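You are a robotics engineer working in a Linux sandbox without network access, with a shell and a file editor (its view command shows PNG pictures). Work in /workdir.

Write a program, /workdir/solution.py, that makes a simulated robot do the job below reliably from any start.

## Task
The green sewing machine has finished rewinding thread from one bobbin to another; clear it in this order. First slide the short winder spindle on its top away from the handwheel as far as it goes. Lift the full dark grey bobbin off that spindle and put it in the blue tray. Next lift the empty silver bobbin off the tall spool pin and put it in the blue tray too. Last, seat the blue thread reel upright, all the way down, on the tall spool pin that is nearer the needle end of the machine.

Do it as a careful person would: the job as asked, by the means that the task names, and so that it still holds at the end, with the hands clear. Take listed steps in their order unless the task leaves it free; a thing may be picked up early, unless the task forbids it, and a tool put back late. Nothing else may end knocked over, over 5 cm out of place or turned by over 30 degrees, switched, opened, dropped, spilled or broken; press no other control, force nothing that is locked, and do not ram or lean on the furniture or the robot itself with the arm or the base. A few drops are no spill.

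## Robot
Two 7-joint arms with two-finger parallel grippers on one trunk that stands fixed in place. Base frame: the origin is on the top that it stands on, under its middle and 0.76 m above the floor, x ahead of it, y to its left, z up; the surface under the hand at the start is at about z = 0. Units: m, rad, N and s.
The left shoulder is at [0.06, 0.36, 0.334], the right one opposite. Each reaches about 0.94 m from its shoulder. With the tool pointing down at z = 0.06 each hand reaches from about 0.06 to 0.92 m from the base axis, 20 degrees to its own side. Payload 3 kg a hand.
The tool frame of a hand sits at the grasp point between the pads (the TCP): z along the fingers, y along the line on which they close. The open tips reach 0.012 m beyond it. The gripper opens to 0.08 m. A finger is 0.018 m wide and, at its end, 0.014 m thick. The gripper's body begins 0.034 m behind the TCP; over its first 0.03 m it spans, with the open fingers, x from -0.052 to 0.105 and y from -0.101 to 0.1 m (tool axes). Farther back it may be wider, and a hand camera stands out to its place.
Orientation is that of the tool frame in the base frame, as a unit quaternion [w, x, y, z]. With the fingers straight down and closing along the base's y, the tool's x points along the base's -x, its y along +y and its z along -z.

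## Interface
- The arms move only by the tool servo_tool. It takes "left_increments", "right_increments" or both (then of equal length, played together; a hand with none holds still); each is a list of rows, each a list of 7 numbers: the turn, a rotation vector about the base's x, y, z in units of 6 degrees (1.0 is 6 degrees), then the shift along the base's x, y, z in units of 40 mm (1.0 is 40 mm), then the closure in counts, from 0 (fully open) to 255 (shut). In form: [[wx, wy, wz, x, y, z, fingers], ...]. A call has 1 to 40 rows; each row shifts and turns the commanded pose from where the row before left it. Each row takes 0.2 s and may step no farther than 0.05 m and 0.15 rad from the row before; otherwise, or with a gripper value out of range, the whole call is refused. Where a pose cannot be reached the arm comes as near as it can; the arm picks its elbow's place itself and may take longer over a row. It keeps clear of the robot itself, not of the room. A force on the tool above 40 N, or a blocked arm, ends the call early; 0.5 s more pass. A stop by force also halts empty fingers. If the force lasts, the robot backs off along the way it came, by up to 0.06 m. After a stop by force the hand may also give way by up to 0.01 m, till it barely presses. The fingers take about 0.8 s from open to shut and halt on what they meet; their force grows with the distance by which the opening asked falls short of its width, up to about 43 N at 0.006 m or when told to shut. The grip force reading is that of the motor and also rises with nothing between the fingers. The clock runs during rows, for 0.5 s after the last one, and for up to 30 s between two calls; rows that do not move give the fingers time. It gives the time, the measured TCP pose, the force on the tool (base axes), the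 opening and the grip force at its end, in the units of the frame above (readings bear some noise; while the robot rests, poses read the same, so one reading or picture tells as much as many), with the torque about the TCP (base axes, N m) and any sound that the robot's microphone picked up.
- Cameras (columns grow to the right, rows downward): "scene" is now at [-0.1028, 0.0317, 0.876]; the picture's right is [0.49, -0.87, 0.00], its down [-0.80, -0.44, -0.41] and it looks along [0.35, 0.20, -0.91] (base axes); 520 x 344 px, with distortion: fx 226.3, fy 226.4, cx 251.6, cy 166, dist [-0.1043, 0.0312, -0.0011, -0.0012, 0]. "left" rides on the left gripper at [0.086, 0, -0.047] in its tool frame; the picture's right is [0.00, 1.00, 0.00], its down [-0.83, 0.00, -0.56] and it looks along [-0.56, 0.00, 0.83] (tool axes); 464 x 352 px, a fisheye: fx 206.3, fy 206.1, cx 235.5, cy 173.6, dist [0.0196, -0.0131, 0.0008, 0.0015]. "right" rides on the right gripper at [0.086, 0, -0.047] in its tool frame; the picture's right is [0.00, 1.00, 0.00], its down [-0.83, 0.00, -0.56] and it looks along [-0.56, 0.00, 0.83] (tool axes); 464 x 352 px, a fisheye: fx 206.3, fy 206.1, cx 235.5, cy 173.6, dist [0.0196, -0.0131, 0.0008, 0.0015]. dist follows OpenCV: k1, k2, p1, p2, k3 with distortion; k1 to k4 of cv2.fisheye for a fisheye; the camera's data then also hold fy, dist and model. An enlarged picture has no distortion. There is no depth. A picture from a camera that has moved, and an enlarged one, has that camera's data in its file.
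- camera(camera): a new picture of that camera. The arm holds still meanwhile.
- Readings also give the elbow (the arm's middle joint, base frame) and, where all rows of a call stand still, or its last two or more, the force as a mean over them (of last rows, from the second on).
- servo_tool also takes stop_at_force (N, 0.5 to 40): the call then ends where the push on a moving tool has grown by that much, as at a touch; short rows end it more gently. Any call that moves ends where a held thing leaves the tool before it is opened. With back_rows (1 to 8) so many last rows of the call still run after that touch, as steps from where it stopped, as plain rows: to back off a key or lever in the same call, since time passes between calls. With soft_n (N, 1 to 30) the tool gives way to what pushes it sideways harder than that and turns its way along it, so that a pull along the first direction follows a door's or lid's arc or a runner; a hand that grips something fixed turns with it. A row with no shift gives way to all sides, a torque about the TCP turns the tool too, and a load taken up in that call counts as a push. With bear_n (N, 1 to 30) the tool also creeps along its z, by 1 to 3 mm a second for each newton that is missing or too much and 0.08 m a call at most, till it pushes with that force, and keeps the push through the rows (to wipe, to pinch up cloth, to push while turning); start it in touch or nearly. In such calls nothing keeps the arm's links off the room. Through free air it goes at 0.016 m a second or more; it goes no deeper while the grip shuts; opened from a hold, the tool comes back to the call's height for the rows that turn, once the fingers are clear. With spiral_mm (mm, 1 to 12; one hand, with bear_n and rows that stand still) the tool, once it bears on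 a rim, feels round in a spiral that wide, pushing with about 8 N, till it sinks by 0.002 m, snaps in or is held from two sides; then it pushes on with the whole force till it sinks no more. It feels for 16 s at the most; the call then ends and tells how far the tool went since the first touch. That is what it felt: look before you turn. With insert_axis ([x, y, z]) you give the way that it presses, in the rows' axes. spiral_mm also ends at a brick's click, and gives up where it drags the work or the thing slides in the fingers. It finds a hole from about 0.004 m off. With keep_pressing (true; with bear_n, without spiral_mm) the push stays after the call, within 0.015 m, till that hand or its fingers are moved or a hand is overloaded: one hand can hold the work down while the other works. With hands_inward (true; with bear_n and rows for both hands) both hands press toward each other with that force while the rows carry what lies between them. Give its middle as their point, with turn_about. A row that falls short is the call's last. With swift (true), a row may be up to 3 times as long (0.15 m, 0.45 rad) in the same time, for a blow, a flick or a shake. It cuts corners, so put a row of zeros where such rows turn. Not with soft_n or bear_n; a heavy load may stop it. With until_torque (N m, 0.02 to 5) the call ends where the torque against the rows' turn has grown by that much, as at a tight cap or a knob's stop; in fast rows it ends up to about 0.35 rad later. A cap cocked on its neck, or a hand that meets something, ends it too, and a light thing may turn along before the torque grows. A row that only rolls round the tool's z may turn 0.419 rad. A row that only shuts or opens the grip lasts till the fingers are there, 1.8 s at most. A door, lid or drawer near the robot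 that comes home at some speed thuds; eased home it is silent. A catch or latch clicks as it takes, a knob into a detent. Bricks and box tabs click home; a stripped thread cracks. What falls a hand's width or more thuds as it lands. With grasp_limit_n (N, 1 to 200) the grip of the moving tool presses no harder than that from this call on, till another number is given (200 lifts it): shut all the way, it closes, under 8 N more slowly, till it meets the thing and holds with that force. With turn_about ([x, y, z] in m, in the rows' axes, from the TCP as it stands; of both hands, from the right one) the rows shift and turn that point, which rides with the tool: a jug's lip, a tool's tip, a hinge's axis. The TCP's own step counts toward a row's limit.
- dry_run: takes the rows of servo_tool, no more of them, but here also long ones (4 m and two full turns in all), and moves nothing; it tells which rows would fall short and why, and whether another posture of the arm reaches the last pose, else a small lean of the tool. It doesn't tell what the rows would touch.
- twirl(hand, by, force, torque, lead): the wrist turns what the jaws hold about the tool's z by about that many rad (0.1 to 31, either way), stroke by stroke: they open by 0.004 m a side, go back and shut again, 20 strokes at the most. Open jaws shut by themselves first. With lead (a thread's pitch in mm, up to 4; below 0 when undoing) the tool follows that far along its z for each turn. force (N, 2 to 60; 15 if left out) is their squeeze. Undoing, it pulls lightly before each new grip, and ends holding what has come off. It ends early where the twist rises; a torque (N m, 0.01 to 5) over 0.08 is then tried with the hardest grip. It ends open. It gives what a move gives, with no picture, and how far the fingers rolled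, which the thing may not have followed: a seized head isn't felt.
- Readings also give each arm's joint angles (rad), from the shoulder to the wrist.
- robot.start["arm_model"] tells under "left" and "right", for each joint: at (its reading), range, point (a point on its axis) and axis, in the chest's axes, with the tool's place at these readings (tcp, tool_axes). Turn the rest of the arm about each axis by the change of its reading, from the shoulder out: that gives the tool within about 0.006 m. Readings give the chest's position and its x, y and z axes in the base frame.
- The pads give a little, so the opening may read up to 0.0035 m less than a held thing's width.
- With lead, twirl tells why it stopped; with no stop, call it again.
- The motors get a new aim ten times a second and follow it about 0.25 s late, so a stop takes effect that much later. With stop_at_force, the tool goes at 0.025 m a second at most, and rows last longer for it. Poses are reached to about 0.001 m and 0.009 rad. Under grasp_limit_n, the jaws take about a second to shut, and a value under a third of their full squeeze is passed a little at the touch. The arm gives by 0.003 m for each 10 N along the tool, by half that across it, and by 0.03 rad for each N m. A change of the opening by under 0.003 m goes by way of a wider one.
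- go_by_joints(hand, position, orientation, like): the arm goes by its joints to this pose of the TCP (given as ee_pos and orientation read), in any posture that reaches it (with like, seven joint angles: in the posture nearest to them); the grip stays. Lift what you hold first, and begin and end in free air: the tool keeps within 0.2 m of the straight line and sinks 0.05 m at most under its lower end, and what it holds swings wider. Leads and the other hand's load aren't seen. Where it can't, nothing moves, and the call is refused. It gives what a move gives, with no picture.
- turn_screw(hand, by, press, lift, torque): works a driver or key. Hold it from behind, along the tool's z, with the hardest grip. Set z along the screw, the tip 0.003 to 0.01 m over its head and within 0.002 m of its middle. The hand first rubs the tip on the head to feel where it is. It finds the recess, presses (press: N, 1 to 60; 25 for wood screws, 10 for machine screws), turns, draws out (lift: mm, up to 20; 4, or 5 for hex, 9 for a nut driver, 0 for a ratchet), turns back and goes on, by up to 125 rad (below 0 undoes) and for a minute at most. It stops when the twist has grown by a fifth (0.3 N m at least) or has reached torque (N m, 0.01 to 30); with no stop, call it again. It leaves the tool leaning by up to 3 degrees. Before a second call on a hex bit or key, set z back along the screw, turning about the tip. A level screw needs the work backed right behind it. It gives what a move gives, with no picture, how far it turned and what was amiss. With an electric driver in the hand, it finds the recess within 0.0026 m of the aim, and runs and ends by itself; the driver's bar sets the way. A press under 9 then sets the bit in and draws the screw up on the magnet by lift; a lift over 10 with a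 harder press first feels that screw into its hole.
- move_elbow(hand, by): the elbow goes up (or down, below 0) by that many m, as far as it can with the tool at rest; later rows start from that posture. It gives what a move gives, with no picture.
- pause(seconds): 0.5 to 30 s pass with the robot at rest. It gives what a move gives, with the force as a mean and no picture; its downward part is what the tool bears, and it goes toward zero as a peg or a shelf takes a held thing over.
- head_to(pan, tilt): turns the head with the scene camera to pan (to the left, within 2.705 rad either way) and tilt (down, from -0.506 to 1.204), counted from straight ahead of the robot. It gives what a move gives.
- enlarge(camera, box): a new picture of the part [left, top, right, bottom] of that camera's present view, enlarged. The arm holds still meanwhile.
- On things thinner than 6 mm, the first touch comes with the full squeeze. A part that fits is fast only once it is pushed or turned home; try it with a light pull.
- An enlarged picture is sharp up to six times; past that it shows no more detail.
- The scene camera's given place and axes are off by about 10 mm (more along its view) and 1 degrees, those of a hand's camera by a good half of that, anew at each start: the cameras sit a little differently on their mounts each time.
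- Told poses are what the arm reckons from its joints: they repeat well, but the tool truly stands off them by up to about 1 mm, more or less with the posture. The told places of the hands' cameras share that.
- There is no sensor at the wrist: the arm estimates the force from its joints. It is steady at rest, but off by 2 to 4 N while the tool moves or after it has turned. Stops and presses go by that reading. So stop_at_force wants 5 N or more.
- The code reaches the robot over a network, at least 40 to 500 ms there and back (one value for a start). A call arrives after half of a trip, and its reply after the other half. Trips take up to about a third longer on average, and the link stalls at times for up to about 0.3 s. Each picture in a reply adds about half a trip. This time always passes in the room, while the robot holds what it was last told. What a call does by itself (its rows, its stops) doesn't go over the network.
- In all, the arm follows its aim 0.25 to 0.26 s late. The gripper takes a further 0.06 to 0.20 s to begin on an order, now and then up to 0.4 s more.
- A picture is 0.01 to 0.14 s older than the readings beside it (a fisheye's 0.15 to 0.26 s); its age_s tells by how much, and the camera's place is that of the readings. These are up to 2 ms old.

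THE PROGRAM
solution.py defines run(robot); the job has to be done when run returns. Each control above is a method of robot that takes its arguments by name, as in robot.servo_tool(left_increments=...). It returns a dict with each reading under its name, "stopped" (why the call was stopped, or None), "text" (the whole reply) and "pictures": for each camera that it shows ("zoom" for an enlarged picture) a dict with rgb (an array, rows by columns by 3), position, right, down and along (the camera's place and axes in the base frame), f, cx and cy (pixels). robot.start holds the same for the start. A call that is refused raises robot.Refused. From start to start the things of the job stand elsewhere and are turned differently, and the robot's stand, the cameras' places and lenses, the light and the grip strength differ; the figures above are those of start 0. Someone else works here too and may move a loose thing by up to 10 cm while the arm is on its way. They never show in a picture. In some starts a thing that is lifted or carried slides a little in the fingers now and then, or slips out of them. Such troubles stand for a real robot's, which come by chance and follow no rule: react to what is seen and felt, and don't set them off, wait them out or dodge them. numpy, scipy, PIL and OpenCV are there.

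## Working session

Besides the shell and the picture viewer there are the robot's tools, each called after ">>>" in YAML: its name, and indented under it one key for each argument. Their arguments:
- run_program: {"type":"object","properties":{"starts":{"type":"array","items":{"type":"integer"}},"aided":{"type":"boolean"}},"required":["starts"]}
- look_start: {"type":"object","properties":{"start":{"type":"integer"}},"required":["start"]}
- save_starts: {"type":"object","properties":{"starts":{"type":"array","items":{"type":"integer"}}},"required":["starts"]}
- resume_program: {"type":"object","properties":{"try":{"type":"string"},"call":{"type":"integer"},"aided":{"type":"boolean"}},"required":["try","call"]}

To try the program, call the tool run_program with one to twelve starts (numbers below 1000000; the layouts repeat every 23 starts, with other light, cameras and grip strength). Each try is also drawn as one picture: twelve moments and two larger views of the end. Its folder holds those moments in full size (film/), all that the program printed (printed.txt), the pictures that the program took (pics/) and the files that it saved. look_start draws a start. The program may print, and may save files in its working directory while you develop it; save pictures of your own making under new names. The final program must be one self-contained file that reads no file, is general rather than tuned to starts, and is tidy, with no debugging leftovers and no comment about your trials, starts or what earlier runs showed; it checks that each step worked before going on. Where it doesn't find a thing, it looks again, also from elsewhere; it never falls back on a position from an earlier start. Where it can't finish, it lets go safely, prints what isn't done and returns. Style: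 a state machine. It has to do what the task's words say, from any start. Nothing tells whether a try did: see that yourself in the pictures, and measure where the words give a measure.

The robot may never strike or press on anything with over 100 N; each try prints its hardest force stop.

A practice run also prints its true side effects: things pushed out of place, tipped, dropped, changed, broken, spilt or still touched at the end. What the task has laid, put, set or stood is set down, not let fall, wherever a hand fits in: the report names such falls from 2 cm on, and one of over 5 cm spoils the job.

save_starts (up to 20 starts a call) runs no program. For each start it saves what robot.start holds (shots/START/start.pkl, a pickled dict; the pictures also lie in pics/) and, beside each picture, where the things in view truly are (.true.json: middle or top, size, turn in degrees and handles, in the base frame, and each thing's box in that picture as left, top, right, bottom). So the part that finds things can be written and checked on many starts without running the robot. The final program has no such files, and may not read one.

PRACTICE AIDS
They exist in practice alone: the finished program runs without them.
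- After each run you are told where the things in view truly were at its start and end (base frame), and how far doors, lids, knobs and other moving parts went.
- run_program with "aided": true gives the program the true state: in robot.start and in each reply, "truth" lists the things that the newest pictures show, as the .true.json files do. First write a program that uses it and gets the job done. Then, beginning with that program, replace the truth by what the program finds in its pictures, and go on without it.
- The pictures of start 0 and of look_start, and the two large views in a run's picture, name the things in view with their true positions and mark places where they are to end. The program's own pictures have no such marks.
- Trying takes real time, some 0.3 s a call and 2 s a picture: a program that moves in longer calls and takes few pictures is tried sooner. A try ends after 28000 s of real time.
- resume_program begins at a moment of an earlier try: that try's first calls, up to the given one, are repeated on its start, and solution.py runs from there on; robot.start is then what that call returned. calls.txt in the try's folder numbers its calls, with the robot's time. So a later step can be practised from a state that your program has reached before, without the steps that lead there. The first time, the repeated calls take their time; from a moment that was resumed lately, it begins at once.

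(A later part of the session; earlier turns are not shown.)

>>> run_program:
  starts: [46,47,48,49,50,51,52,53]

```text
start 46: the program ran to its end; ended at 288 s after 171 calls; force stops 0; side effects: none; picture: runs/032_start46/film.png
truly, at the start (base frame, m): bobbin middle [0.362, 0.179, 0.287], turned 0.0 degrees; blue bobbin tray top [0.23, 0.02, 0.003], turned 85.0 degrees; empty bobbin middle [0.39, 0.352, 0.285], turned 0.0 degrees; thread reel middle [-0.037, 0.205, 0.028], turned 20.0 degrees; green sewing machine left spool pin top [0.39, 0.352, 0.279], turned -90.0 degrees; green sewing machine carry grip middle [0.368, 0.288, 0.28], turned to -0.0 degrees (shut 0.0, open 90.0); green sewing machine handwheel middle [0.37, 0.137, 0.218], turned to -0.0 degrees (shut 0.0, open 360.0); green sewing machine tension dial middle [0.315, 0.383, 0.228], turned to 60.0 degrees (shut 0.0, open 180.0); green sewing machine stitch length slider middle [0.314, 0.229, 0.223], slid to 0.022 (shut 0.0, open 0.033)
truly, at the end (base frame, m): bobbin middle [0.247, 0.001, 0.01], turned 119.0 degrees; blue bobbin tray top [0.23, 0.02, 0.003], turned 85.0 degrees; empty bobbin middle [0.232, 0.035, 0.01], turned -25.0 degrees; thread reel middle [0.391, 0.352, 0.307], turned 66.0 degrees; green sewing machine left spool pin top [0.39, 0.352, 0.279], turned -90.0 degrees; green sewing machine presser foot lever middle [0.433, 0.442, 0.151], turned to 69.8 degrees (shut 0.0, open 70.0); lid middle [0.565, 0.64, 0.069], turned -90.0 degrees; green sewing machine tension dial middle [0.315, 0.383, 0.228], turned to 60.0 degrees (shut 0.0, open 180.0); green sewing machine carry grip middle [0.368, 0.288, 0.28], turned to -0.0 degrees (shut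 0.0, open 90.0); green sewing machine needle bar middle [0.347, 0.44, 0.131], slid to 0.0004 (shut 0.0, open 0.028); thread cone middle [0.485, 0.67, 0.048], turned 0.0 degrees; button jar middle [0.565, 0.64, 0.037], turned -90.0 degrees; green sewing machine presser foot middle [0.36, 0.444, 0.111], slid to 0.007 (shut 0.0, open 0.007)
truly, parts that move: green sewing machine carry grip turns from 0 (shut) to 90 (open) degrees: -0 at the start, -0 to -0 on the way, -0 at the end; green sewing machine handwheel turns from 0 (shut) to 360 (open) degrees: -0 at the start, -0 to -0 on the way, 0 at the end; green sewing machine tension dial turns from 0 (shut) to 180 (open) degrees: 60 at the start, 60 to 60 on the way, 60 at the end; green sewing machine stitch length slider slides from 0 (shut) to 33 (open) mm: 22 at the start, 22 to 22 on the way, 22 at the end; green sewing machine stitch dial turns from 0 (shut) to 250 (open) degrees: 0 at the start, 0 to 0 on the way, 0 at the end; green sewing machine reverse lever slides from 0 (shut) to 12 (open) mm: -0 at the start, -0 to -0 on the way, -0 at the end; green sewing machine bobbin cover slides from 0 (shut) to 27 (open) mm: 0 at the start, 0 to 0 on the way, 0 at the end; green sewing machine bobbin winder slides from 0 (shut) to 11 (open) mm: 11 at the start, -0 to 11 on the way, -0 at the end

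start 47: the program ran to its end; ended at 202 s after 134 calls; force stops 0; side effects: none; picture: runs/032_start47/film.png
truly, at the start (base frame, m): bobbin middle [0.362, 0.179, 0.287], turned 0.0 degrees; blue bobbin tray top [0.23, 0.02, 0.003], turned 85.0 degrees; empty bobbin middle [0.39, 0.352, 0.285], turned 0.0 degrees; thread reel middle [0.312, 0.087, 0.028], turned 102.0 degrees; green sewing machine left spool pin top [0.39, 0.352, 0.279], turned -90.0 degrees; green sewing machine carry grip middle [0.368, 0.288, 0.28], turned to -0.0 degrees (shut 0.0, open 90.0); green sewing machine tension dial middle [0.315, 0.383, 0.228], turned to 60.0 degrees (shut 0.0, open 180.0); green sewing machine handwheel middle [0.37, 0.137, 0.218], turned to -0.0 degrees (shut 0.0, open 360.0)
truly, at the end (base frame, m): bobbin middle [0.226, 0.037, 0.01], turned -104.0 degrees; blue bobbin tray top [0.23, 0.02, 0.003], turned 85.0 degrees; empty bobbin middle [0.239, -0.003, 0.01], turned 16.0 degrees; thread reel middle [0.39, 0.352, 0.307], turned 157.0 degrees; green sewing machine left spool pin top [0.39, 0.352, 0.279], turned -90.0 degrees; green sewing machine presser foot lever middle [0.433, 0.442, 0.151], turned to 69.8 degrees (shut 0.0, open 70.0); lid middle [0.565, 0.64, 0.069], turned -90.0 degrees; green sewing machine tension dial middle [0.315, 0.383, 0.228], turned to 60.0 degrees (shut 0.0, open 180.0); green sewing machine carry grip middle [0.368, 0.288, 0.28], turned to -0.0 degrees (shut 0.0, open 90.0); green sewing machine needle bar middle [0.347, 0.44, 0.131], slid to 0.0005 (shut 0.0, open 0.028); thread cone middle [0.485, 0.67, 0.048], turned 0.0 degrees; button jar middle [0.565, 0.64, 0.037], turned -90.0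 degrees; green sewing machine presser foot middle [0.36, 0.444, 0.111], slid to 0.007 (shut 0.0, open 0.007)
truly, parts that move: green sewing machine carry grip turns from 0 (shut) to 90 (open) degrees: -0 at the start, -0 to -0 on the way, -0 at the end; green sewing machine tension dial turns from 0 (shut) to 180 (open) degrees: 60 at the start, 60 to 60 on the way, 60 at the end; green sewing machine handwheel turns from 0 (shut) to 360 (open) degrees: -0 at the start, -0 to -0 on the way, -0 at the end; green sewing machine presser foot slides from 0 (shut) to 7 (open) mm: 7 at the start, 7 to 7 on the way, 7 at the end; green sewing machine stitch length slider slides from 0 (shut) to 33 (open) mm: 22 at the start, 22 to 22 on the way, 22 at the end; green sewing machine stitch dial turns from 0 (shut) to 250 (open) degrees: 0 at the start, 0 to 0 on the way, 0 at the end; green sewing machine reverse lever slides from 0 (shut) to 12 (open) mm: -0 at the start, -0 to -0 on the way, -0 at the end; green sewing machine bobbin cover slides from 0 (shut) to 27 (open) mm: 0 at the start, 0 to 0 on the way, 0 at the end

start 48: the program ran to its end; ended at 305 s after 172 calls; force stops 0; side effects: none; picture: runs/032_start48/film.png
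truly, at the start (base frame, m): bobbin middle [0.362, 0.129, 0.287], turned 0.0 degrees; blue bobbin tray top [0.23, -0.03, 0.003], turned 85.0 degrees; empty bobbin middle [0.39, 0.302, 0.285], turned 0.0 degrees; thread reel middle [0.243, 0.238, 0.028], turned -73.0 degrees; green sewing machine left spool pin top [0.39, 0.302, 0.279], turned -90.0 degrees; green sewing machine carry grip middle [0.368, 0.238, 0.28], turned to -0.0 degrees (shut 0.0, open 90.0); green sewing machine handwheel middle [0.37, 0.087, 0.218], turned to -0.0 degrees (shut 0.0, open 360.0); green sewing machine stitch length slider middle [0.314, 0.179, 0.223], slid to 0.022 (shut 0.0, open 0.033); green sewing machine tension dial middle [0.315, 0.333, 0.228], turned to 60.0 degrees (shut 0.0, open 180.0)
truly, at the end (base frame, m): green sewing machine bobbin winder middle [0.362, 0.14, 0.278], slid to 0.0 (shut 0.0, open 0.011); bobbin middle [0.246, -0.049, 0.01], turned 122.0 degrees; blue bobbin tray top [0.23, -0.03, 0.003], turned 85.0 degrees; empty bobbin middle [0.232, -0.013, 0.01], turned -23.0 degrees; thread reel middle [0.39, 0.302, 0.307], turned 58.0 degrees; green sewing machine left spool pin top [0.39, 0.302, 0.279], turned -90.0 degrees; lid middle [0.565, 0.59, 0.069], turned -90.0 degrees; green sewing machine presser foot lever middle [0.433, 0.392, 0.151], turned to 69.8 degrees (shut 0.0, open 70.0); thread cone middle [0.485, 0.62, 0.048], turned 0.0 degrees; button jar middle [0.565, 0.59, 0.037], turned -90.0 degrees; green sewing machine tension dial middle [0.315, 0.333, 0.228], turned to 60.0 degrees (shut 0.0, open 180.0); green sewing machine carry grip middle [0.368, 0.238, 0.28], turned to -0.0 degrees (shut 0.0, open 90.0); thread reel middle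 [0.545, 0.71, 0.028], turned 0.0 degrees
truly, parts that move: green sewing machine carry grip turns from 0 (shut) to 90 (open) degrees: -0 at the start, -0 to -0 on the way, -0 at the end; green sewing machine handwheel turns from 0 (shut) to 360 (open) degrees: -0 at the start, -0 to -0 on the way, 0 at the end; green sewing machine stitch length slider slides from 0 (shut) to 33 (open) mm: 22 at the start, 22 to 22 on the way, 22 at the end; green sewing machine tension dial turns from 0 (shut) to 180 (open) degrees: 60 at the start, 60 to 60 on the way, 60 at the end; green sewing machine presser foot lever turns from 0 (shut) to 70 (open) degrees: 70 at the start, 69.8 to 70 on the way, 69.8 at the end; green sewing machine stitch dial turns from 0 (shut) to 250 (open) degrees: 0 at the start, 0 to 0 on the way, 0 at the end; green sewing machine presser foot slides from 0 (shut) to 7 (open) mm: 7 at the start, 7 to 7 on the way, 7 at the end; green sewing machine reverse lever slides from 0 (shut) to 12 (open) mm: -0 at the start, -0 to -0 on the way, -0 at the end

start 49: the program ran to its end; ended at 275 s after 156 calls; force stops 0; side effects: none; picture: runs/032_start49/film.png
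truly, at the start (base frame, m): bobbin middle [0.312, 0.229, 0.287], turned 0.0 degrees; blue bobbin tray top [0.18, 0.07, 0.003], turned 85.0 degrees; empty bobbin middle [0.34, 0.402, 0.285], turned 0.0 degrees; thread reel middle [0.017, 0.162, 0.028], turned -81.0 degrees; green sewing machine left spool pin top [0.34, 0.402, 0.279], turned -90.0 degrees; green sewing machine carry grip middle [0.318, 0.338, 0.28], turned to -0.0 degrees (shut 0.0, open 90.0); green sewing machine handwheel middle [0.32, 0.187, 0.218], turned to -0.0 degrees (shut 0.0, open 360.0); green sewing machine tension dial middle [0.265, 0.433, 0.228], turned to 60.0 degrees (shut 0.0, open 180.0); green sewing machine stitch length slider middle [0.264, 0.279, 0.223], slid to 0.022 (shut 0.0, open 0.033)
truly, at the end (base frame, m): bobbin middle [0.195, 0.049, 0.01], turned 85.0 degrees; blue bobbin tray top [0.18, 0.07, 0.003], turned 85.0 degrees; empty bobbin middle [0.179, 0.088, 0.01], turned -24.0 degrees; thread reel middle [0.34, 0.402, 0.307], turned -105.0 degrees; green sewing machine left spool pin top [0.34, 0.402, 0.279], turned -90.0 degrees; green sewing machine presser foot lever middle [0.383, 0.492, 0.151], turned to 69.8 degrees (shut 0.0, open 70.0); green sewing machine carry grip middle [0.318, 0.338, 0.28], turned to -0.0 degrees (shut 0.0, open 90.0); lid middle [0.515, 0.69, 0.069], turned -90.0 degrees; green sewing machine tension dial middle [0.265, 0.433, 0.228], turned to 60.0 degrees (shut 0.0, open 180.0); button jar middle [0.515, 0.69, 0.037], turned -90.0 degrees
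truly, parts that move: green sewing machine carry grip turns from 0 (shut) to 90 (open) degrees: -0 at the start, -0 to -0 on the way, -0 at the end; green sewing machine handwheel turns from 0 (shut) to 360 (open) degrees: -0 at the start, -0 to -0 on the way, -0 at the end; green sewing machine tension dial turns from 0 (shut) to 180 (open) degrees: 60 at the start, 60 to 60 on the way, 60 at the end; green sewing machine stitch length slider slides from 0 (shut) to 33 (open) mm: 22 at the start, 22 to 22 on the way, 22 at the end; green sewing machine stitch dial turns from 0 (shut) to 250 (open) degrees: 0 at the start, 0 to 0 on the way, 0 at the end; green sewing machine reverse lever slides from 0 (shut) to 12 (open) mm: -0 at the start, -0 to -0 on the way, -0 at the end; green sewing machine bobbin cover slides from 0 (shut) to 27 (open) mm: 0 at the start, 0 to 0 on the way, 0 at the end; green sewing machine bobbin winder slides from 0 (shut) to 11 (open) mm: 11 at the start, -0 to 11 on the way, 0 at the end

start 50: the program ran to its end; ended at 234 s after 143 calls; force stops 0; side effects: none; picture: runs/032_start50/film.png
truly, at the start (base frame, m): green sewing machine bobbin winder middle [0.362, 0.179, 0.278], slid to 0.011 (shut 0.0, open 0.011); bobbin middle [0.362, 0.179, 0.287], turned 0.0 degrees; blue bobbin tray top [0.23, 0.02, 0.003], turned 85.0 degrees; empty bobbin middle [0.39, 0.352, 0.285], turned 0.0 degrees; thread reel middle [0.356, 0.073, 0.028], turned -147.0 degrees; green sewing machine left spool pin top [0.39, 0.352, 0.279], turned -90.0 degrees; green sewing machine tension dial middle [0.315, 0.383, 0.228], turned to 60.0 degrees (shut 0.0, open 180.0); green sewing machine carry grip middle [0.368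, 0.288, 0.28], turned to -0.0 degrees (shut 0.0, open 90.0); green sewing machine handwheel middle [0.37, 0.137, 0.218], turned to -0.0 degrees (shut 0.0, open 360.0); green sewing machine presser foot lever middle [0.433, 0.442, 0.151], turned to 70.0 degrees (shut 0.0, open 70.0); green sewing machine stitch length slider middle [0.314, 0.229, 0.223], slid to 0.022 (shut 0.0, open 0.033); green sewing machine presser foot middle [0.36, 0.444, 0.111], slid to 0.007 (shut 0.0, open 0.007)
truly, at the end (base frame, m): bobbin middle [0.249, 0.001, 0.01], turned 86.0 degrees; blue bobbin tray top [0.23, 0.02, 0.003], turned 85.0 degrees; empty bobbin middle [0.228, 0.037, 0.01], turned 166.0 degrees; thread reel middle [0.39, 0.352, 0.307], turned -10.0 degrees; green sewing machine left spool pin top [0.39, 0.352, 0.279], turned -90.0 degrees; green sewing machine presser foot lever middle [0.433, 0.442, 0.151], turned to 69.8 degrees (shut 0.0, open 70.0); lid middle [0.565, 0.64, 0.069], turned -90.0 degrees; green sewing machine tension dial middle [0.315, 0.383, 0.228], turned to 60.0 degrees (shut 0.0, open 180.0); green sewing machine carry grip middle [0.368, 0.288, 0.28], turned to -0.0 degrees (shut 0.0, open 90.0); thread cone middle [0.485, 0.67, 0.048], turned 0.0 degrees; button jar middle [0.565, 0.64, 0.037], turned -90.0 degrees; green sewing machine presser foot middle [0.36, 0.444, 0.111], slid to 0.007 (shut 0.0, open 0.007)
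truly, parts that move: green sewing machine bobbin winder slides from 0 (shut) to 11 (open) mm: 11 at the start, -0 to 11 on the way, -0 at the end; green sewing machine tension dial turns from 0 (shut) to 180 (open) degrees: 60 at the start, 60 to 60 on the way, 60 at the end; green sewing machine carry grip turns from 0 (shut) to 90 (open) degrees: -0 at the start, -0 to -0 on the way, -0 at the end; green sewing machine handwheel turns from 0 (shut) to 360 (open) degrees: -0 at the start, -0 to -0 on the way, -0 at the end; green sewing machine presser foot lever turns from 0 (shut) to 70 (open) degrees: 70 at the start, 69.8 to 70 on the way, 69.8 at the end; green sewing machine stitch length slider slides from 0 (shut) to 33 (open) mm: 22 at the start, 22 to 22 on the way, 22 at the end; green sewing machine presser foot slides from 0 (shut) to 7 (open) mm: 7 at the start, 7 to 7 on the way, 7 at the end; green sewing machine stitch dial turns from 0 (shut) to 250 (open) degrees: 0 at the start, 0 to 0 on the way, 0 at the end

start 51: the program ran to its end; ended at 291 s after 170 calls; force stops 0; side effects: none; picture: runs/032_start51/film.png
truly, at the start (base frame, m): bobbin middle [0.362, 0.129, 0.287], turned 0.0 degrees; blue bobbin tray top [0.23, -0.03, 0.003], turned 85.0 degrees; empty bobbin middle [0.39, 0.302, 0.285], turned 0.0 degrees; thread reel middle [0.252, 0.097, 0.028], turned -129.0 degrees; green sewing machine left spool pin top [0.39, 0.302, 0.279], turned -90.0 degrees; green sewing machine handwheel middle [0.37, 0.087, 0.218], turned to -0.0 degrees (shut 0.0, open 360.0); green sewing machine carry grip middle [0.368, 0.238, 0.28], turned to -0.0 degrees (shut 0.0, open 90.0); green sewing machine take-up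 lever middle [0.315, 0.408, 0.246], slid to 0.0 (shut 0.0, open 0.04); green sewing machine stitch length slider middle [0.314, 0.179, 0.223], slid to 0.022 (shut 0.0, open 0.033); green sewing machine tension dial middle [0.315, 0.333, 0.228], turned to 60.0 degrees (shut 0.0, open 180.0); green sewing machine plug middle [0.578, -0.08, 0.1], turned -90.0 degrees
truly, at the end (base frame, m): bobbin middle [0.246, -0.049, 0.01], turned 119.0 degrees; blue bobbin tray top [0.23, -0.03, 0.003], turned 85.0 degrees; empty bobbin middle [0.231, -0.014, 0.01], turned -18.0 degrees; thread reel middle [0.39, 0.302, 0.307], turned -176.0 degrees; green sewing machine left spool pin top [0.39, 0.302, 0.279], turned -90.0 degrees; lid middle [0.565, 0.59, 0.069], turned -90.0 degrees; green sewing machine presser foot lever middle [0.433, 0.392, 0.151], turned to 69.8 degrees (shut 0.0, open 70.0); thread cone middle [0.485, 0.62, 0.048], turned 0.0 degrees; button jar middle [0.565, 0.59, 0.037], turned -90.0 degrees; green sewing machine tension dial middle [0.315, 0.333, 0.228], turned to 60.0 degrees (shut 0.0, open 180.0); green sewing machine carry grip middle [0.368, 0.238, 0.28], turned to -0.0 degrees (shut 0.0, open 90.0); thread reel middle [0.545, 0.71, 0.028], turned 0.0 degrees
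truly, parts that move: green sewing machine handwheel turns from 0 (shut) to 360 (open) degrees: -0 at the start, -0 to -0 on the way, -0 at the end; green sewing machine carry grip turns from 0 (shut) to 90 (open) degrees: -0 at the start, -0 to -0 on the way, -0 at the end; green sewing machine take-up lever slides from 0 (shut) to 40 (open) mm: 0 at the start, 0 to 0.4 on the way, 0.4 at the end; green sewing machine stitch length slider slides from 0 (shut) to 33 (open) mm: 22 at the start, 22 to 22 on the way, 22 at the end; green sewing machine tension dial turns from 0 (shut) to 180 (open) degrees: 60 at the start, 60 to 60 on the way, 60 at the end; green sewing machine presser foot lever turns from 0 (shut) to 70 (open) degrees: 70 at the start, 69.8 to 70 on the way, 69.8 at the end; green sewing machine stitch dial turns from 0 (shut) to 250 (open) degrees: 0 at the start, 0 to 0 on the way, 0 at the end; green sewing machine bobbin cover slides from 0 (shut) to 27 (open) mm: 0 at the start, 0 to 0 on the way, 0 at the end

start 52: the program ran to its end; ended at 337 s after 185 calls; force stops 0; side effects: none; picture: runs/032_start52/film.png
truly, at the start (base frame, m): bobbin middle [0.362, 0.129, 0.287], turned 0.0 degrees; blue bobbin tray top [0.23, -0.03, 0.003], turned 85.0 degrees; empty bobbin middle [0.39, 0.302, 0.285], turned 0.0 degrees; thread reel middle [0.191, 0.078, 0.028], turned 143.0 degrees; green sewing machine left spool pin top [0.39, 0.302, 0.279], turned -90.0 degrees; green sewing machine handwheel middle [0.37, 0.087, 0.218], turned to -0.0 degrees (shut 0.0, open 360.0); green sewing machine carry grip middle [0.368, 0.238, 0.28], turned to -0.0 degrees (shut 0.0, open 90.0); green sewing machine stitch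 length slider middle [0.314, 0.179, 0.223], slid to 0.022 (shut 0.0, open 0.033); green sewing machine tension dial middle [0.315, 0.333, 0.228], turned to 60.0 degrees (shut 0.0, open 180.0)
truly, at the end (base frame, m): green sewing machine bobbin winder middle [0.362, 0.14, 0.278], slid to 0.0 (shut 0.0, open 0.011); bobbin middle [0.247, -0.048, 0.01], turned 85.0 degrees; blue bobbin tray top [0.23, -0.03, 0.003], turned 85.0 degrees; empty bobbin middle [0.231, -0.012, 0.01], turned -25.0 degrees; thread reel middle [0.39, 0.302, 0.307], turned -25.0 degrees; green sewing machine left spool pin top [0.39, 0.302, 0.279], turned -90.0 degrees; lid middle [0.565, 0.59, 0.069], turned -90.0 degrees; green sewing machine presser foot lever middle [0.433, 0.392, 0.151], turned to 69.8 degrees (shut 0.0, open 70.0); thread cone middle [0.485, 0.62, 0.048], turned 0.0 degrees; button jar middle [0.565, 0.59, 0.037], turned -90.0 degrees; green sewing machine tension dial middle [0.316, 0.333, 0.228], turned to 60.0 degrees (shut 0.0, open 180.0); green sewing machine carry grip middle [0.368, 0.238, 0.28], turned to -0.0 degrees (shut 0.0, open 90.0); thread reel middle [0.545, 0.71, 0.028], turned 0.0 degrees
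truly, parts that move: green sewing machine handwheel turns from 0 (shut) to 360 (open) degrees: -0 at the start, -0 to -0 on the way, 0 at the end; green sewing machine carry grip turns from 0 (shut) to 90 (open) degrees: -0 at the start, -0 to -0 on the way, -0 at the end; green sewing machine stitch length slider slides from 0 (shut) to 33 (open) mm: 22 at the start, 22 to 22 on the way, 22 at the end; green sewing machine tension dial turns from 0 (shut) to 180 (open) degrees: 60 at the start, 60 to 60 on the way, 60 at the end; green sewing machine presser foot lever turns from 0 (shut) to 70 (open) degrees: 70 at the start, 69.8 to 70 on the way, 69.8 at the end; green sewing machine stitch dial turns from 0 (shut) to 250 (open) degrees: 0 at the start, 0 to 0 on the way, 0 at the end; green sewing machine reverse lever slides from 0 (shut) to 12 (open) mm: -0 at the start, -0 to -0 on the way, -0 at the end; green sewing machine bobbin cover slides from 0 (shut) to 27 (open) mm: 0 at the start, 0 to 0 on the way, 0 at the end

start 53: the program ran to its end; ended at 205 s after 137 calls; force stops 0; side effects: none; picture: runs/032_start53/film.png
truly, at the start (base frame, m): bobbin middle [0.362, 0.229, 0.287], turned 0.0 degrees; blue bobbin tray top [0.23, 0.07, 0.003], turned 85.0 degrees; empty bobbin middle [0.39, 0.402, 0.285], turned 0.0 degrees; thread reel middle [0.203, 0.194, 0.028], turned -51.0 degrees; green sewing machine left spool pin top [0.39, 0.402, 0.279], turned -90.0 degrees; green sewing machine carry grip middle [0.368, 0.338, 0.28], turned to -0.0 degrees (shut 0.0, open 90.0); green sewing machine tension dial middle [0.315, 0.433, 0.228], turned to 60.0 degrees (shut 0.0, open 180.0); green sewing machine handwheel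 middle [0.37, 0.187, 0.218], turned to -0.0 degrees (shut 0.0, open 360.0)
truly, at the end (base frame, m): bobbin middle [0.246, 0.05, 0.01], turned 85.0 degrees; blue bobbin tray top [0.23, 0.07, 0.003], turned 85.0 degrees; empty bobbin middle [0.23, 0.089, 0.01], turned -25.0 degrees; thread reel middle [0.39, 0.402, 0.307], turned 50.0 degrees; green sewing machine left spool pin top [0.39, 0.402, 0.279], turned -90.0 degrees; green sewing machine presser foot lever middle [0.433, 0.492, 0.151], turned to 69.8 degrees (shut 0.0, open 70.0); green sewing machine carry grip middle [0.368, 0.338, 0.28], turned to -0.0 degrees (shut 0.0, open 90.0); green sewing machine tension dial middle [0.315, 0.433, 0.228], turned to 60.0 degrees (shut 0.0, open 180.0); lid middle [0.565, 0.69, 0.069], turned -90.0 degrees; green sewing machine needle bar middle [0.347, 0.49, 0.131], slid to 0.0006 (shut 0.0, open 0.028); green sewing machine presser foot middle [0.36, 0.494, 0.111], slid to 0.007 (shut 0.0, open 0.007); button jar middle [0.565, 0.69, 0.037], turned -90.0 degrees; thread cone middle [0.485, 0.72, 0.048], turned 0.0 degrees; green sewing machine winder shaft middle [0.362, 0.24, 0.283], turned to 1.5 degrees (shut 0.0, open 360.0); green sewing machine middle [0.367, 0.386, 0.172], turned -90.0 degrees
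truly, parts that move: green sewing machine carry grip turns from 0 (shut) to 90 (open) degrees: -0 at the start, -0 to -0 on the way, -0 at the end; green sewing machine tension dial turns from 0 (shut) to 180 (open) degrees: 60 at the start, 60 to 60 on the way, 60 at the end; green sewing machine handwheel turns from 0 (shut) to 360 (open) degrees: -0 at the start, -0 to -0 on the way, -0 at the end; green sewing machine presser foot slides from 0 (shut) to 7 (open) mm: 7 at the start, 7 to 7 on the way, 7 at the end; green sewing machine stitch length slider slides from 0 (shut) to 33 (open) mm: 22 at the start, 22 to 22 on the way, 22 at the end; green sewing machine stitch dial turns from 0 (shut) to 250 (open) degrees: 0 at the start, 0 to 0 on the way, 0 at the end; green sewing machine reverse lever slides from 0 (shut) to 12 (open) mm: -0 at the start, -0 to -0 on the way, -0 at the end; green sewing machine bobbin cover slides from 0 (shut) to 27 (open) mm: 0 at the start, 0 to 0 on the way, 0 at the end
```

```bash
cd /workdir; python3 dev/lg.py '032_*'; ls runs/032_start46 | head -5; ls runs/032_start46/ | grep -v pkl
```

```text
== 032_start46 survey@0/0 slide@26/22 stow@50/38 take@76/58 stow@98/72 take@128/94 move@190/118 take@209/126 seat@251/147 press@282/165 withdraw@285/170
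   low: mount_error=0.79 deck=0.89 tray=1 reel=0.51 bobbin=0.71 felt=0.88 held_reel=0.92 reel_height_on_pin=0.94
    p11 find_reel None [0.49, 0.44]
    NO PATH left [-1.4   0.18  1.09  1.6  -0.18  1.59 -0.01] [ 0.44  0.53  1.53  2.83 -0.54  1.24  0.45]
    NO PATH left [-1.4   0.18  1.09  1.6  -0.18  1.59 -0.01] [ 0.5   1.18  1.45  2.77 -1.    1.76  0.72]
    [135.4] approach left None
    joints off [ 0.99 -0.    0.09  2.19 -2.08 -0.24 -1.68] [-0.33 -0.    0.34 -0.   -0.01 -0.    0.01]
    [175.1] approach right [-0.0405  0.2058  0.034 ] yaw -64 lean 30.72095965608925 room 0.026 [ 1.36  0
    [198.4] approach right [0.16  0.18  0.034] yaw -110 lean 30.72095965608925 room 0.047 [ 1.12  0.41  
== 032_start47 survey@0/0 slide@28/21 stow@52/37 take@78/58 stow@100/72 take@130/93 seat@164/111 press@195/127 withdraw@198/132
   low: mount_error=0.85 deck=0.77 tray=0.91 reel=0.79 bobbin=0.64 felt=0.88 held_reel=0.98 reel_height_on_pin=0.98
== 032_start48 survey@0/0 slide@34/26 stow@61/42 take@90/62 stow@114/77 take@146/99 move@200/120 take@220/128 seat@262/148 press@297/165 withdraw@300/170
   low: mount_error=0.77 deck=0.79 tray=1 reel=0.88 bobbin=0.65 felt=0.91 held_reel=0.97 reel_height_on_pin=0.9
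    p12 find_reel None [0.47]
    p19 find_reel None [0.52]
    [183.8] approach right [0.244  0.2338 0.034 ] yaw 17 lean -15.0 room 0.015 [ 1.24  0.51  0.05  2.03 
    [209.1] approach right [0.2   0.12  0.034] yaw 20 lean -15.0 room 0.037 [ 1.48  0.26 -0.2   2.46 -0.
    servo_tool t 291.9 at [0.3922, 0.3018, 0.3192] F [1.6, 1.0, -0.2] w 0.0275 stopped None {'the left tool went since the first touch': [-0.0014, -0.0005, -0.0588]}
== 032_start49 survey@0/0 slide@37/26 stow@67/42 take@96/62 stow@124/77 take@159/98 seat@228/130 press@267/150 withdraw@271/155
   low: mount_error=0.77 deck=0.85 tray=0.99 reel=0.82 bobbin=0.64 felt=0.88 held_reel=0.92 reel_height_on_pin=0.98
    p26 find_reel None [0.14, 0.32]
    REFUSED go_by_joints was refused: it found no way there; nothing moved [-0.46  0.09  1.5   2.6   1.54  0.44 -0.46]
    [241.9] approach left [0.34   0.4009 0.313 ] yaw -0 lean 18.713738808525054 room 0.007 [-1.   -0.87 
== 032_start50 survey@0/0 slide@33/25 stow@59/41 take@86/61 stow@111/75 take@143/97 seat@192/119 press@225/136 withdraw@229/141
   low: mount_error=0.87 deck=0.89 tray=0.98 bobbin=0.58 felt=0.88 reel=0.88 held_reel=0.97 reel_height_on_pin=0.9
    p5 find_reel None [0.82, 0.42]
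    p6 find_reel None [0.8, 0.42]
    p7 find_reel None [0.37, 0.39]
    p8 find_reel None [0.27]
    p9 find_reel None [0.21]
== 032_start51 survey@0/0 slide@32/24 stow@58/40 take@84/60 stow@108/75 take@140/97 move@190/116 take@213/126 seat@256/148 press@284/164 withdraw@287/168
   low: mount_error=0.79 deck=0.88 tray=0.97 reel=0.88 bobbin=0.63 felt=0.91 held_reel=0.97 reel_height_on_pin=0.85
    [174.6] approach right [0.2516 0.0986 0.034 ] yaw 161 lean 57.79354847689122 room 0.015 [ 0.91  0.54
    [202.7] approach right [0.14  0.04  0.034] yaw 80 lean 57.79354847689122 room 0.016 [ 0.76  0.73  0.
== 032_start52 survey@0/0 slide@40/28 stow@67/44 take@97/64 stow@121/78 take@152/99 move@228/132 take@259/143 seat@296/161 press@328/178 withdraw@332/183
   low: mount_error=0.81 deck=0.73 tray=0.98 reel=0.73 bobbin=0.51 felt=0.88 held_reel=0.89 reel_height_on_pin=1
    p27 find_reel None [0.15, 0.16]
    [211.9] approach right [0.2562 0.1415 0.044 ] yaw -177 lean 62.18995932789029 room 0.021 [ 1.11  0.4
    [248.7] approach right [ 0.34  -0.02   0.044] yaw -50 lean 62.18995932789029 room 0.024 [0.38 0.34 0
== 032_start53 survey@0/0 slide@28/21 stow@52/37 take@77/57 stow@98/72 take@129/94 seat@165/113 press@199/131 withdraw@202/136
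   low: mount_error=0.8 deck=0.78 tray=0.95 reel=0.87 bobbin=0.64 felt=0.62 held_reel=0.99 reel_height_on_pin=0.96
    servo_tool t 194.1 at [0.3911, 0.4025, 0.3283] F [-1.1, -1.2, 0.7] w 0.0283 stopped None {'the left tool went since the first touch': [0.0001, -0.0005, -0.0587]}
calls.txt
film
film.png
log.txt
p001_look_for_machine.pkl
calls.txt
film
film.png
log.txt
pics
printed.txt
solution.py
```

```bash
cd /workdir; for s in 48 53 49 50; do echo "== $s"; sed -n '/seat_reel/,$p' runs/032_start$s/log.txt | cut -c1-260; done
```

```text
== 48
[262.4] call 148 seat_reel w0.0284/0.0466
  [270.0] approach left [0.3904 0.301  0.313 ] yaw -0 lean 41.34999395516616 room 0.018 [-0.58 -0.27  0.63  2.06  0.15  2.03 -0.02]
    p33 find_felt -> [0.3908 0.3017 0.279 ] [1.0] 0.1s
    p34 find_held_reel -> [0.4229 0.3003 0.3907] [-0.009 -0.003  1.   ] [0.97, 0.97] 3.2s
    servo_tool t 281.4 at [0.3937, 0.3023, 0.3778] F [-0.3, 0.1, 1.9] w 0.0276 stopped touch {}
    servo_tool t 291.9 at [0.3922, 0.3018, 0.3192] F [1.6, 1.0, -0.2] w 0.0275 stopped None {'the left tool went since the first touch': [-0.0014, -0.0005, -0.0588]}
    servo_tool t 293.3 at [0.3924, 0.3019, 0.3139] F [0.0, -0.1, 1.4] w 0.0275 stopped touch {}
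[296.8] call 165 press_reel_home w0.0466/0.0466
  [300.4] approach left [0.3904 0.301  0.323 ] yaw -0 lean 34.0 room 0.019 [-0.5  -0.36  0.55  2.15  0.17  1.9  -0.04]
    p35 reel_height_on_pin -> 0.0010909074829276097 [0.9, 0.5, 0.4, 0.29, 0.17] 0.8s
## done: seat the thread reel on its spool pin
[300.4] call 170 withdraw w0.0466/0.0466
== 53
[164.8] call 113 seat_reel w0.0283/0.0799
  [172.9] approach left [0.3883 0.4033 0.323 ] yaw 0 lean 43.22762007044839 room 0.022 [-0.96 -0.31  0.78  2.03  0.02  2.06 -0.29]
    p27 find_felt -> [0.3896 0.4033 0.279 ] [1.0] 0.1s
    p28 find_held_reel -> [0.4212 0.4029 0.3925] [-0.002 -0.008  1.   ] [0.99, 0.99] 3.4s
    servo_tool t 184.0 at [0.391, 0.4032, 0.387] F [0.7, 0.2, 0.5] w 0.0283 stopped touch {}
    servo_tool t 194.1 at [0.3911, 0.4025, 0.3283] F [-1.1, -1.2, 0.7] w 0.0283 stopped None {'the left tool went since the first touch': [0.0001, -0.0005, -0.0587]}
    servo_tool t 195.6 at [0.3914, 0.4028, 0.323] F [0.6, 1.5, 0.6] w 0.0283 stopped touch {}
[198.9] call 131 press_reel_home w0.0463/0.0799
  [202.2] approach left [0.3883 0.4033 0.323 ] yaw 0 lean 34.0 room 0.019 [-0.82 -0.4   0.62  2.16  0.07  1.88 -0.29]
    p29 reel_height_on_pin -> 0.0028960354157068144 [0.85, 0.96, 0.44, 0.33, 0.25] 0.8s
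## done: seat the thread reel on its spool pin
[202.2] call 136 withdraw w0.0463/0.0799
== 49
[227.7] call 130 seat_reel w0.0275/0.0801
    REFUSED go_by_joints was refused: it found no way there; nothing moved [-0.46  0.09  1.5   2.6   1.54  0.44 -0.46]
  [241.9] approach left [0.34   0.4009 0.313 ] yaw -0 lean 18.713738808525054 room 0.007 [-1.   -0.87  0.63  2.39  0.28  1.79 -0.61]
    p31 find_felt -> [0.3404 0.4019 0.279 ] [0.88] 0.2s
    p32 find_held_reel -> [0.3746 0.4014 0.3914] [-0.011 -0.001  1.   ] [0.92, 0.89] 4.2s
    servo_tool t 262.8 at [0.341, 0.4016, 0.3129] F [-1.6, 1.3, -1.9] w 0.0275 stopped touch {}
[266.6] call 150 press_reel_home w0.0466/0.0801
  [271.0] approach left [0.34   0.4009 0.323 ] yaw -0 lean 34.0 room 0.019 [-0.97 -0.64  0.7   2.29  0.13  1.91 -0.48]
    p33 reel_height_on_pin -> 0.0007534643754584722 [0.98, 0.88, 0.33, 0.23, 0.19] 0.9s
## done: seat the thread reel on its spool pin
[271.0] call 155 withdraw w0.0466/0.0801
== 50
[192.1] call 119 seat_reel w0.0281/0.0799
  [203.2] approach left [0.39   0.3523 0.313 ] yaw -0 lean 45.0 room 0.019 [-0.5  -0.21  0.47  2.04  0.05  2.07 -0.07]
    p32 find_felt -> [0.3902 0.3519 0.279 ] [1.0] 0.2s
    p33 find_held_reel -> [0.4238 0.3524 0.392 ] [-0.009 -0.004  1.   ] [0.94, 0.97] 3.3s
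    servo_tool t 221.3 at [0.3912, 0.3521, 0.3122] F [0.7, 0.7, 1.0] w 0.0281 stopped touch {}
[224.8] call 136 press_reel_home w0.0461/0.0799
  [228.6] approach left [0.39   0.3523 0.323 ] yaw -0 lean 34.0 room 0.019 [-0.45 -0.35  0.41  2.16  0.08  1.89 -0.11]
    p34 reel_height_on_pin -> 0.0015121934880187246 [0.83, 0.9, 0.48, 0.31, 0.25] 1.2s
## done: seat the thread reel on its spool pin
[228.6] call 141 withdraw w0.0461/0.0799
```

```bash
cd /workdir; grep -h "reel_height_on_pin" runs/0[23]*/log.txt | awk '{print $4}' | cut -c1-7 | sort -g | tr '\n' ' '; echo; grep -c "since the first touch" runs/0[23]*/log.txt | grep -v ":0"; grep -l seat_reel runs/0[23]*/log.txt | wc -l
```

```text
None None None None None None None None None None None None None None None None None None None None None None None None None None None -1.4110 -0.0007 -0.0006 -0.0004 0.00012 0.00018 0.00032 0.00058 0.00075 0.00107 0.00107 0.00109 0.00112 0.00115 0.00130 0.00140 0.00151 0.00152 0.00200 0.00201 0.00238 0.00266 0.00289 5.64299 
runs/020_start23/log.txt:1
runs/020_start27/log.txt:1
runs/020_start28/log.txt:1
runs/020_start31/log.txt:1
runs/021_start6/log.txt:1
runs/024_start11/log.txt:1
runs/031_start12/log.txt:1
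runs/031_start15/log.txt:1
runs/031_start6/log.txt:1
runs/032_start48/log.txt:1
runs/032_start53/log.txt:1
27
```

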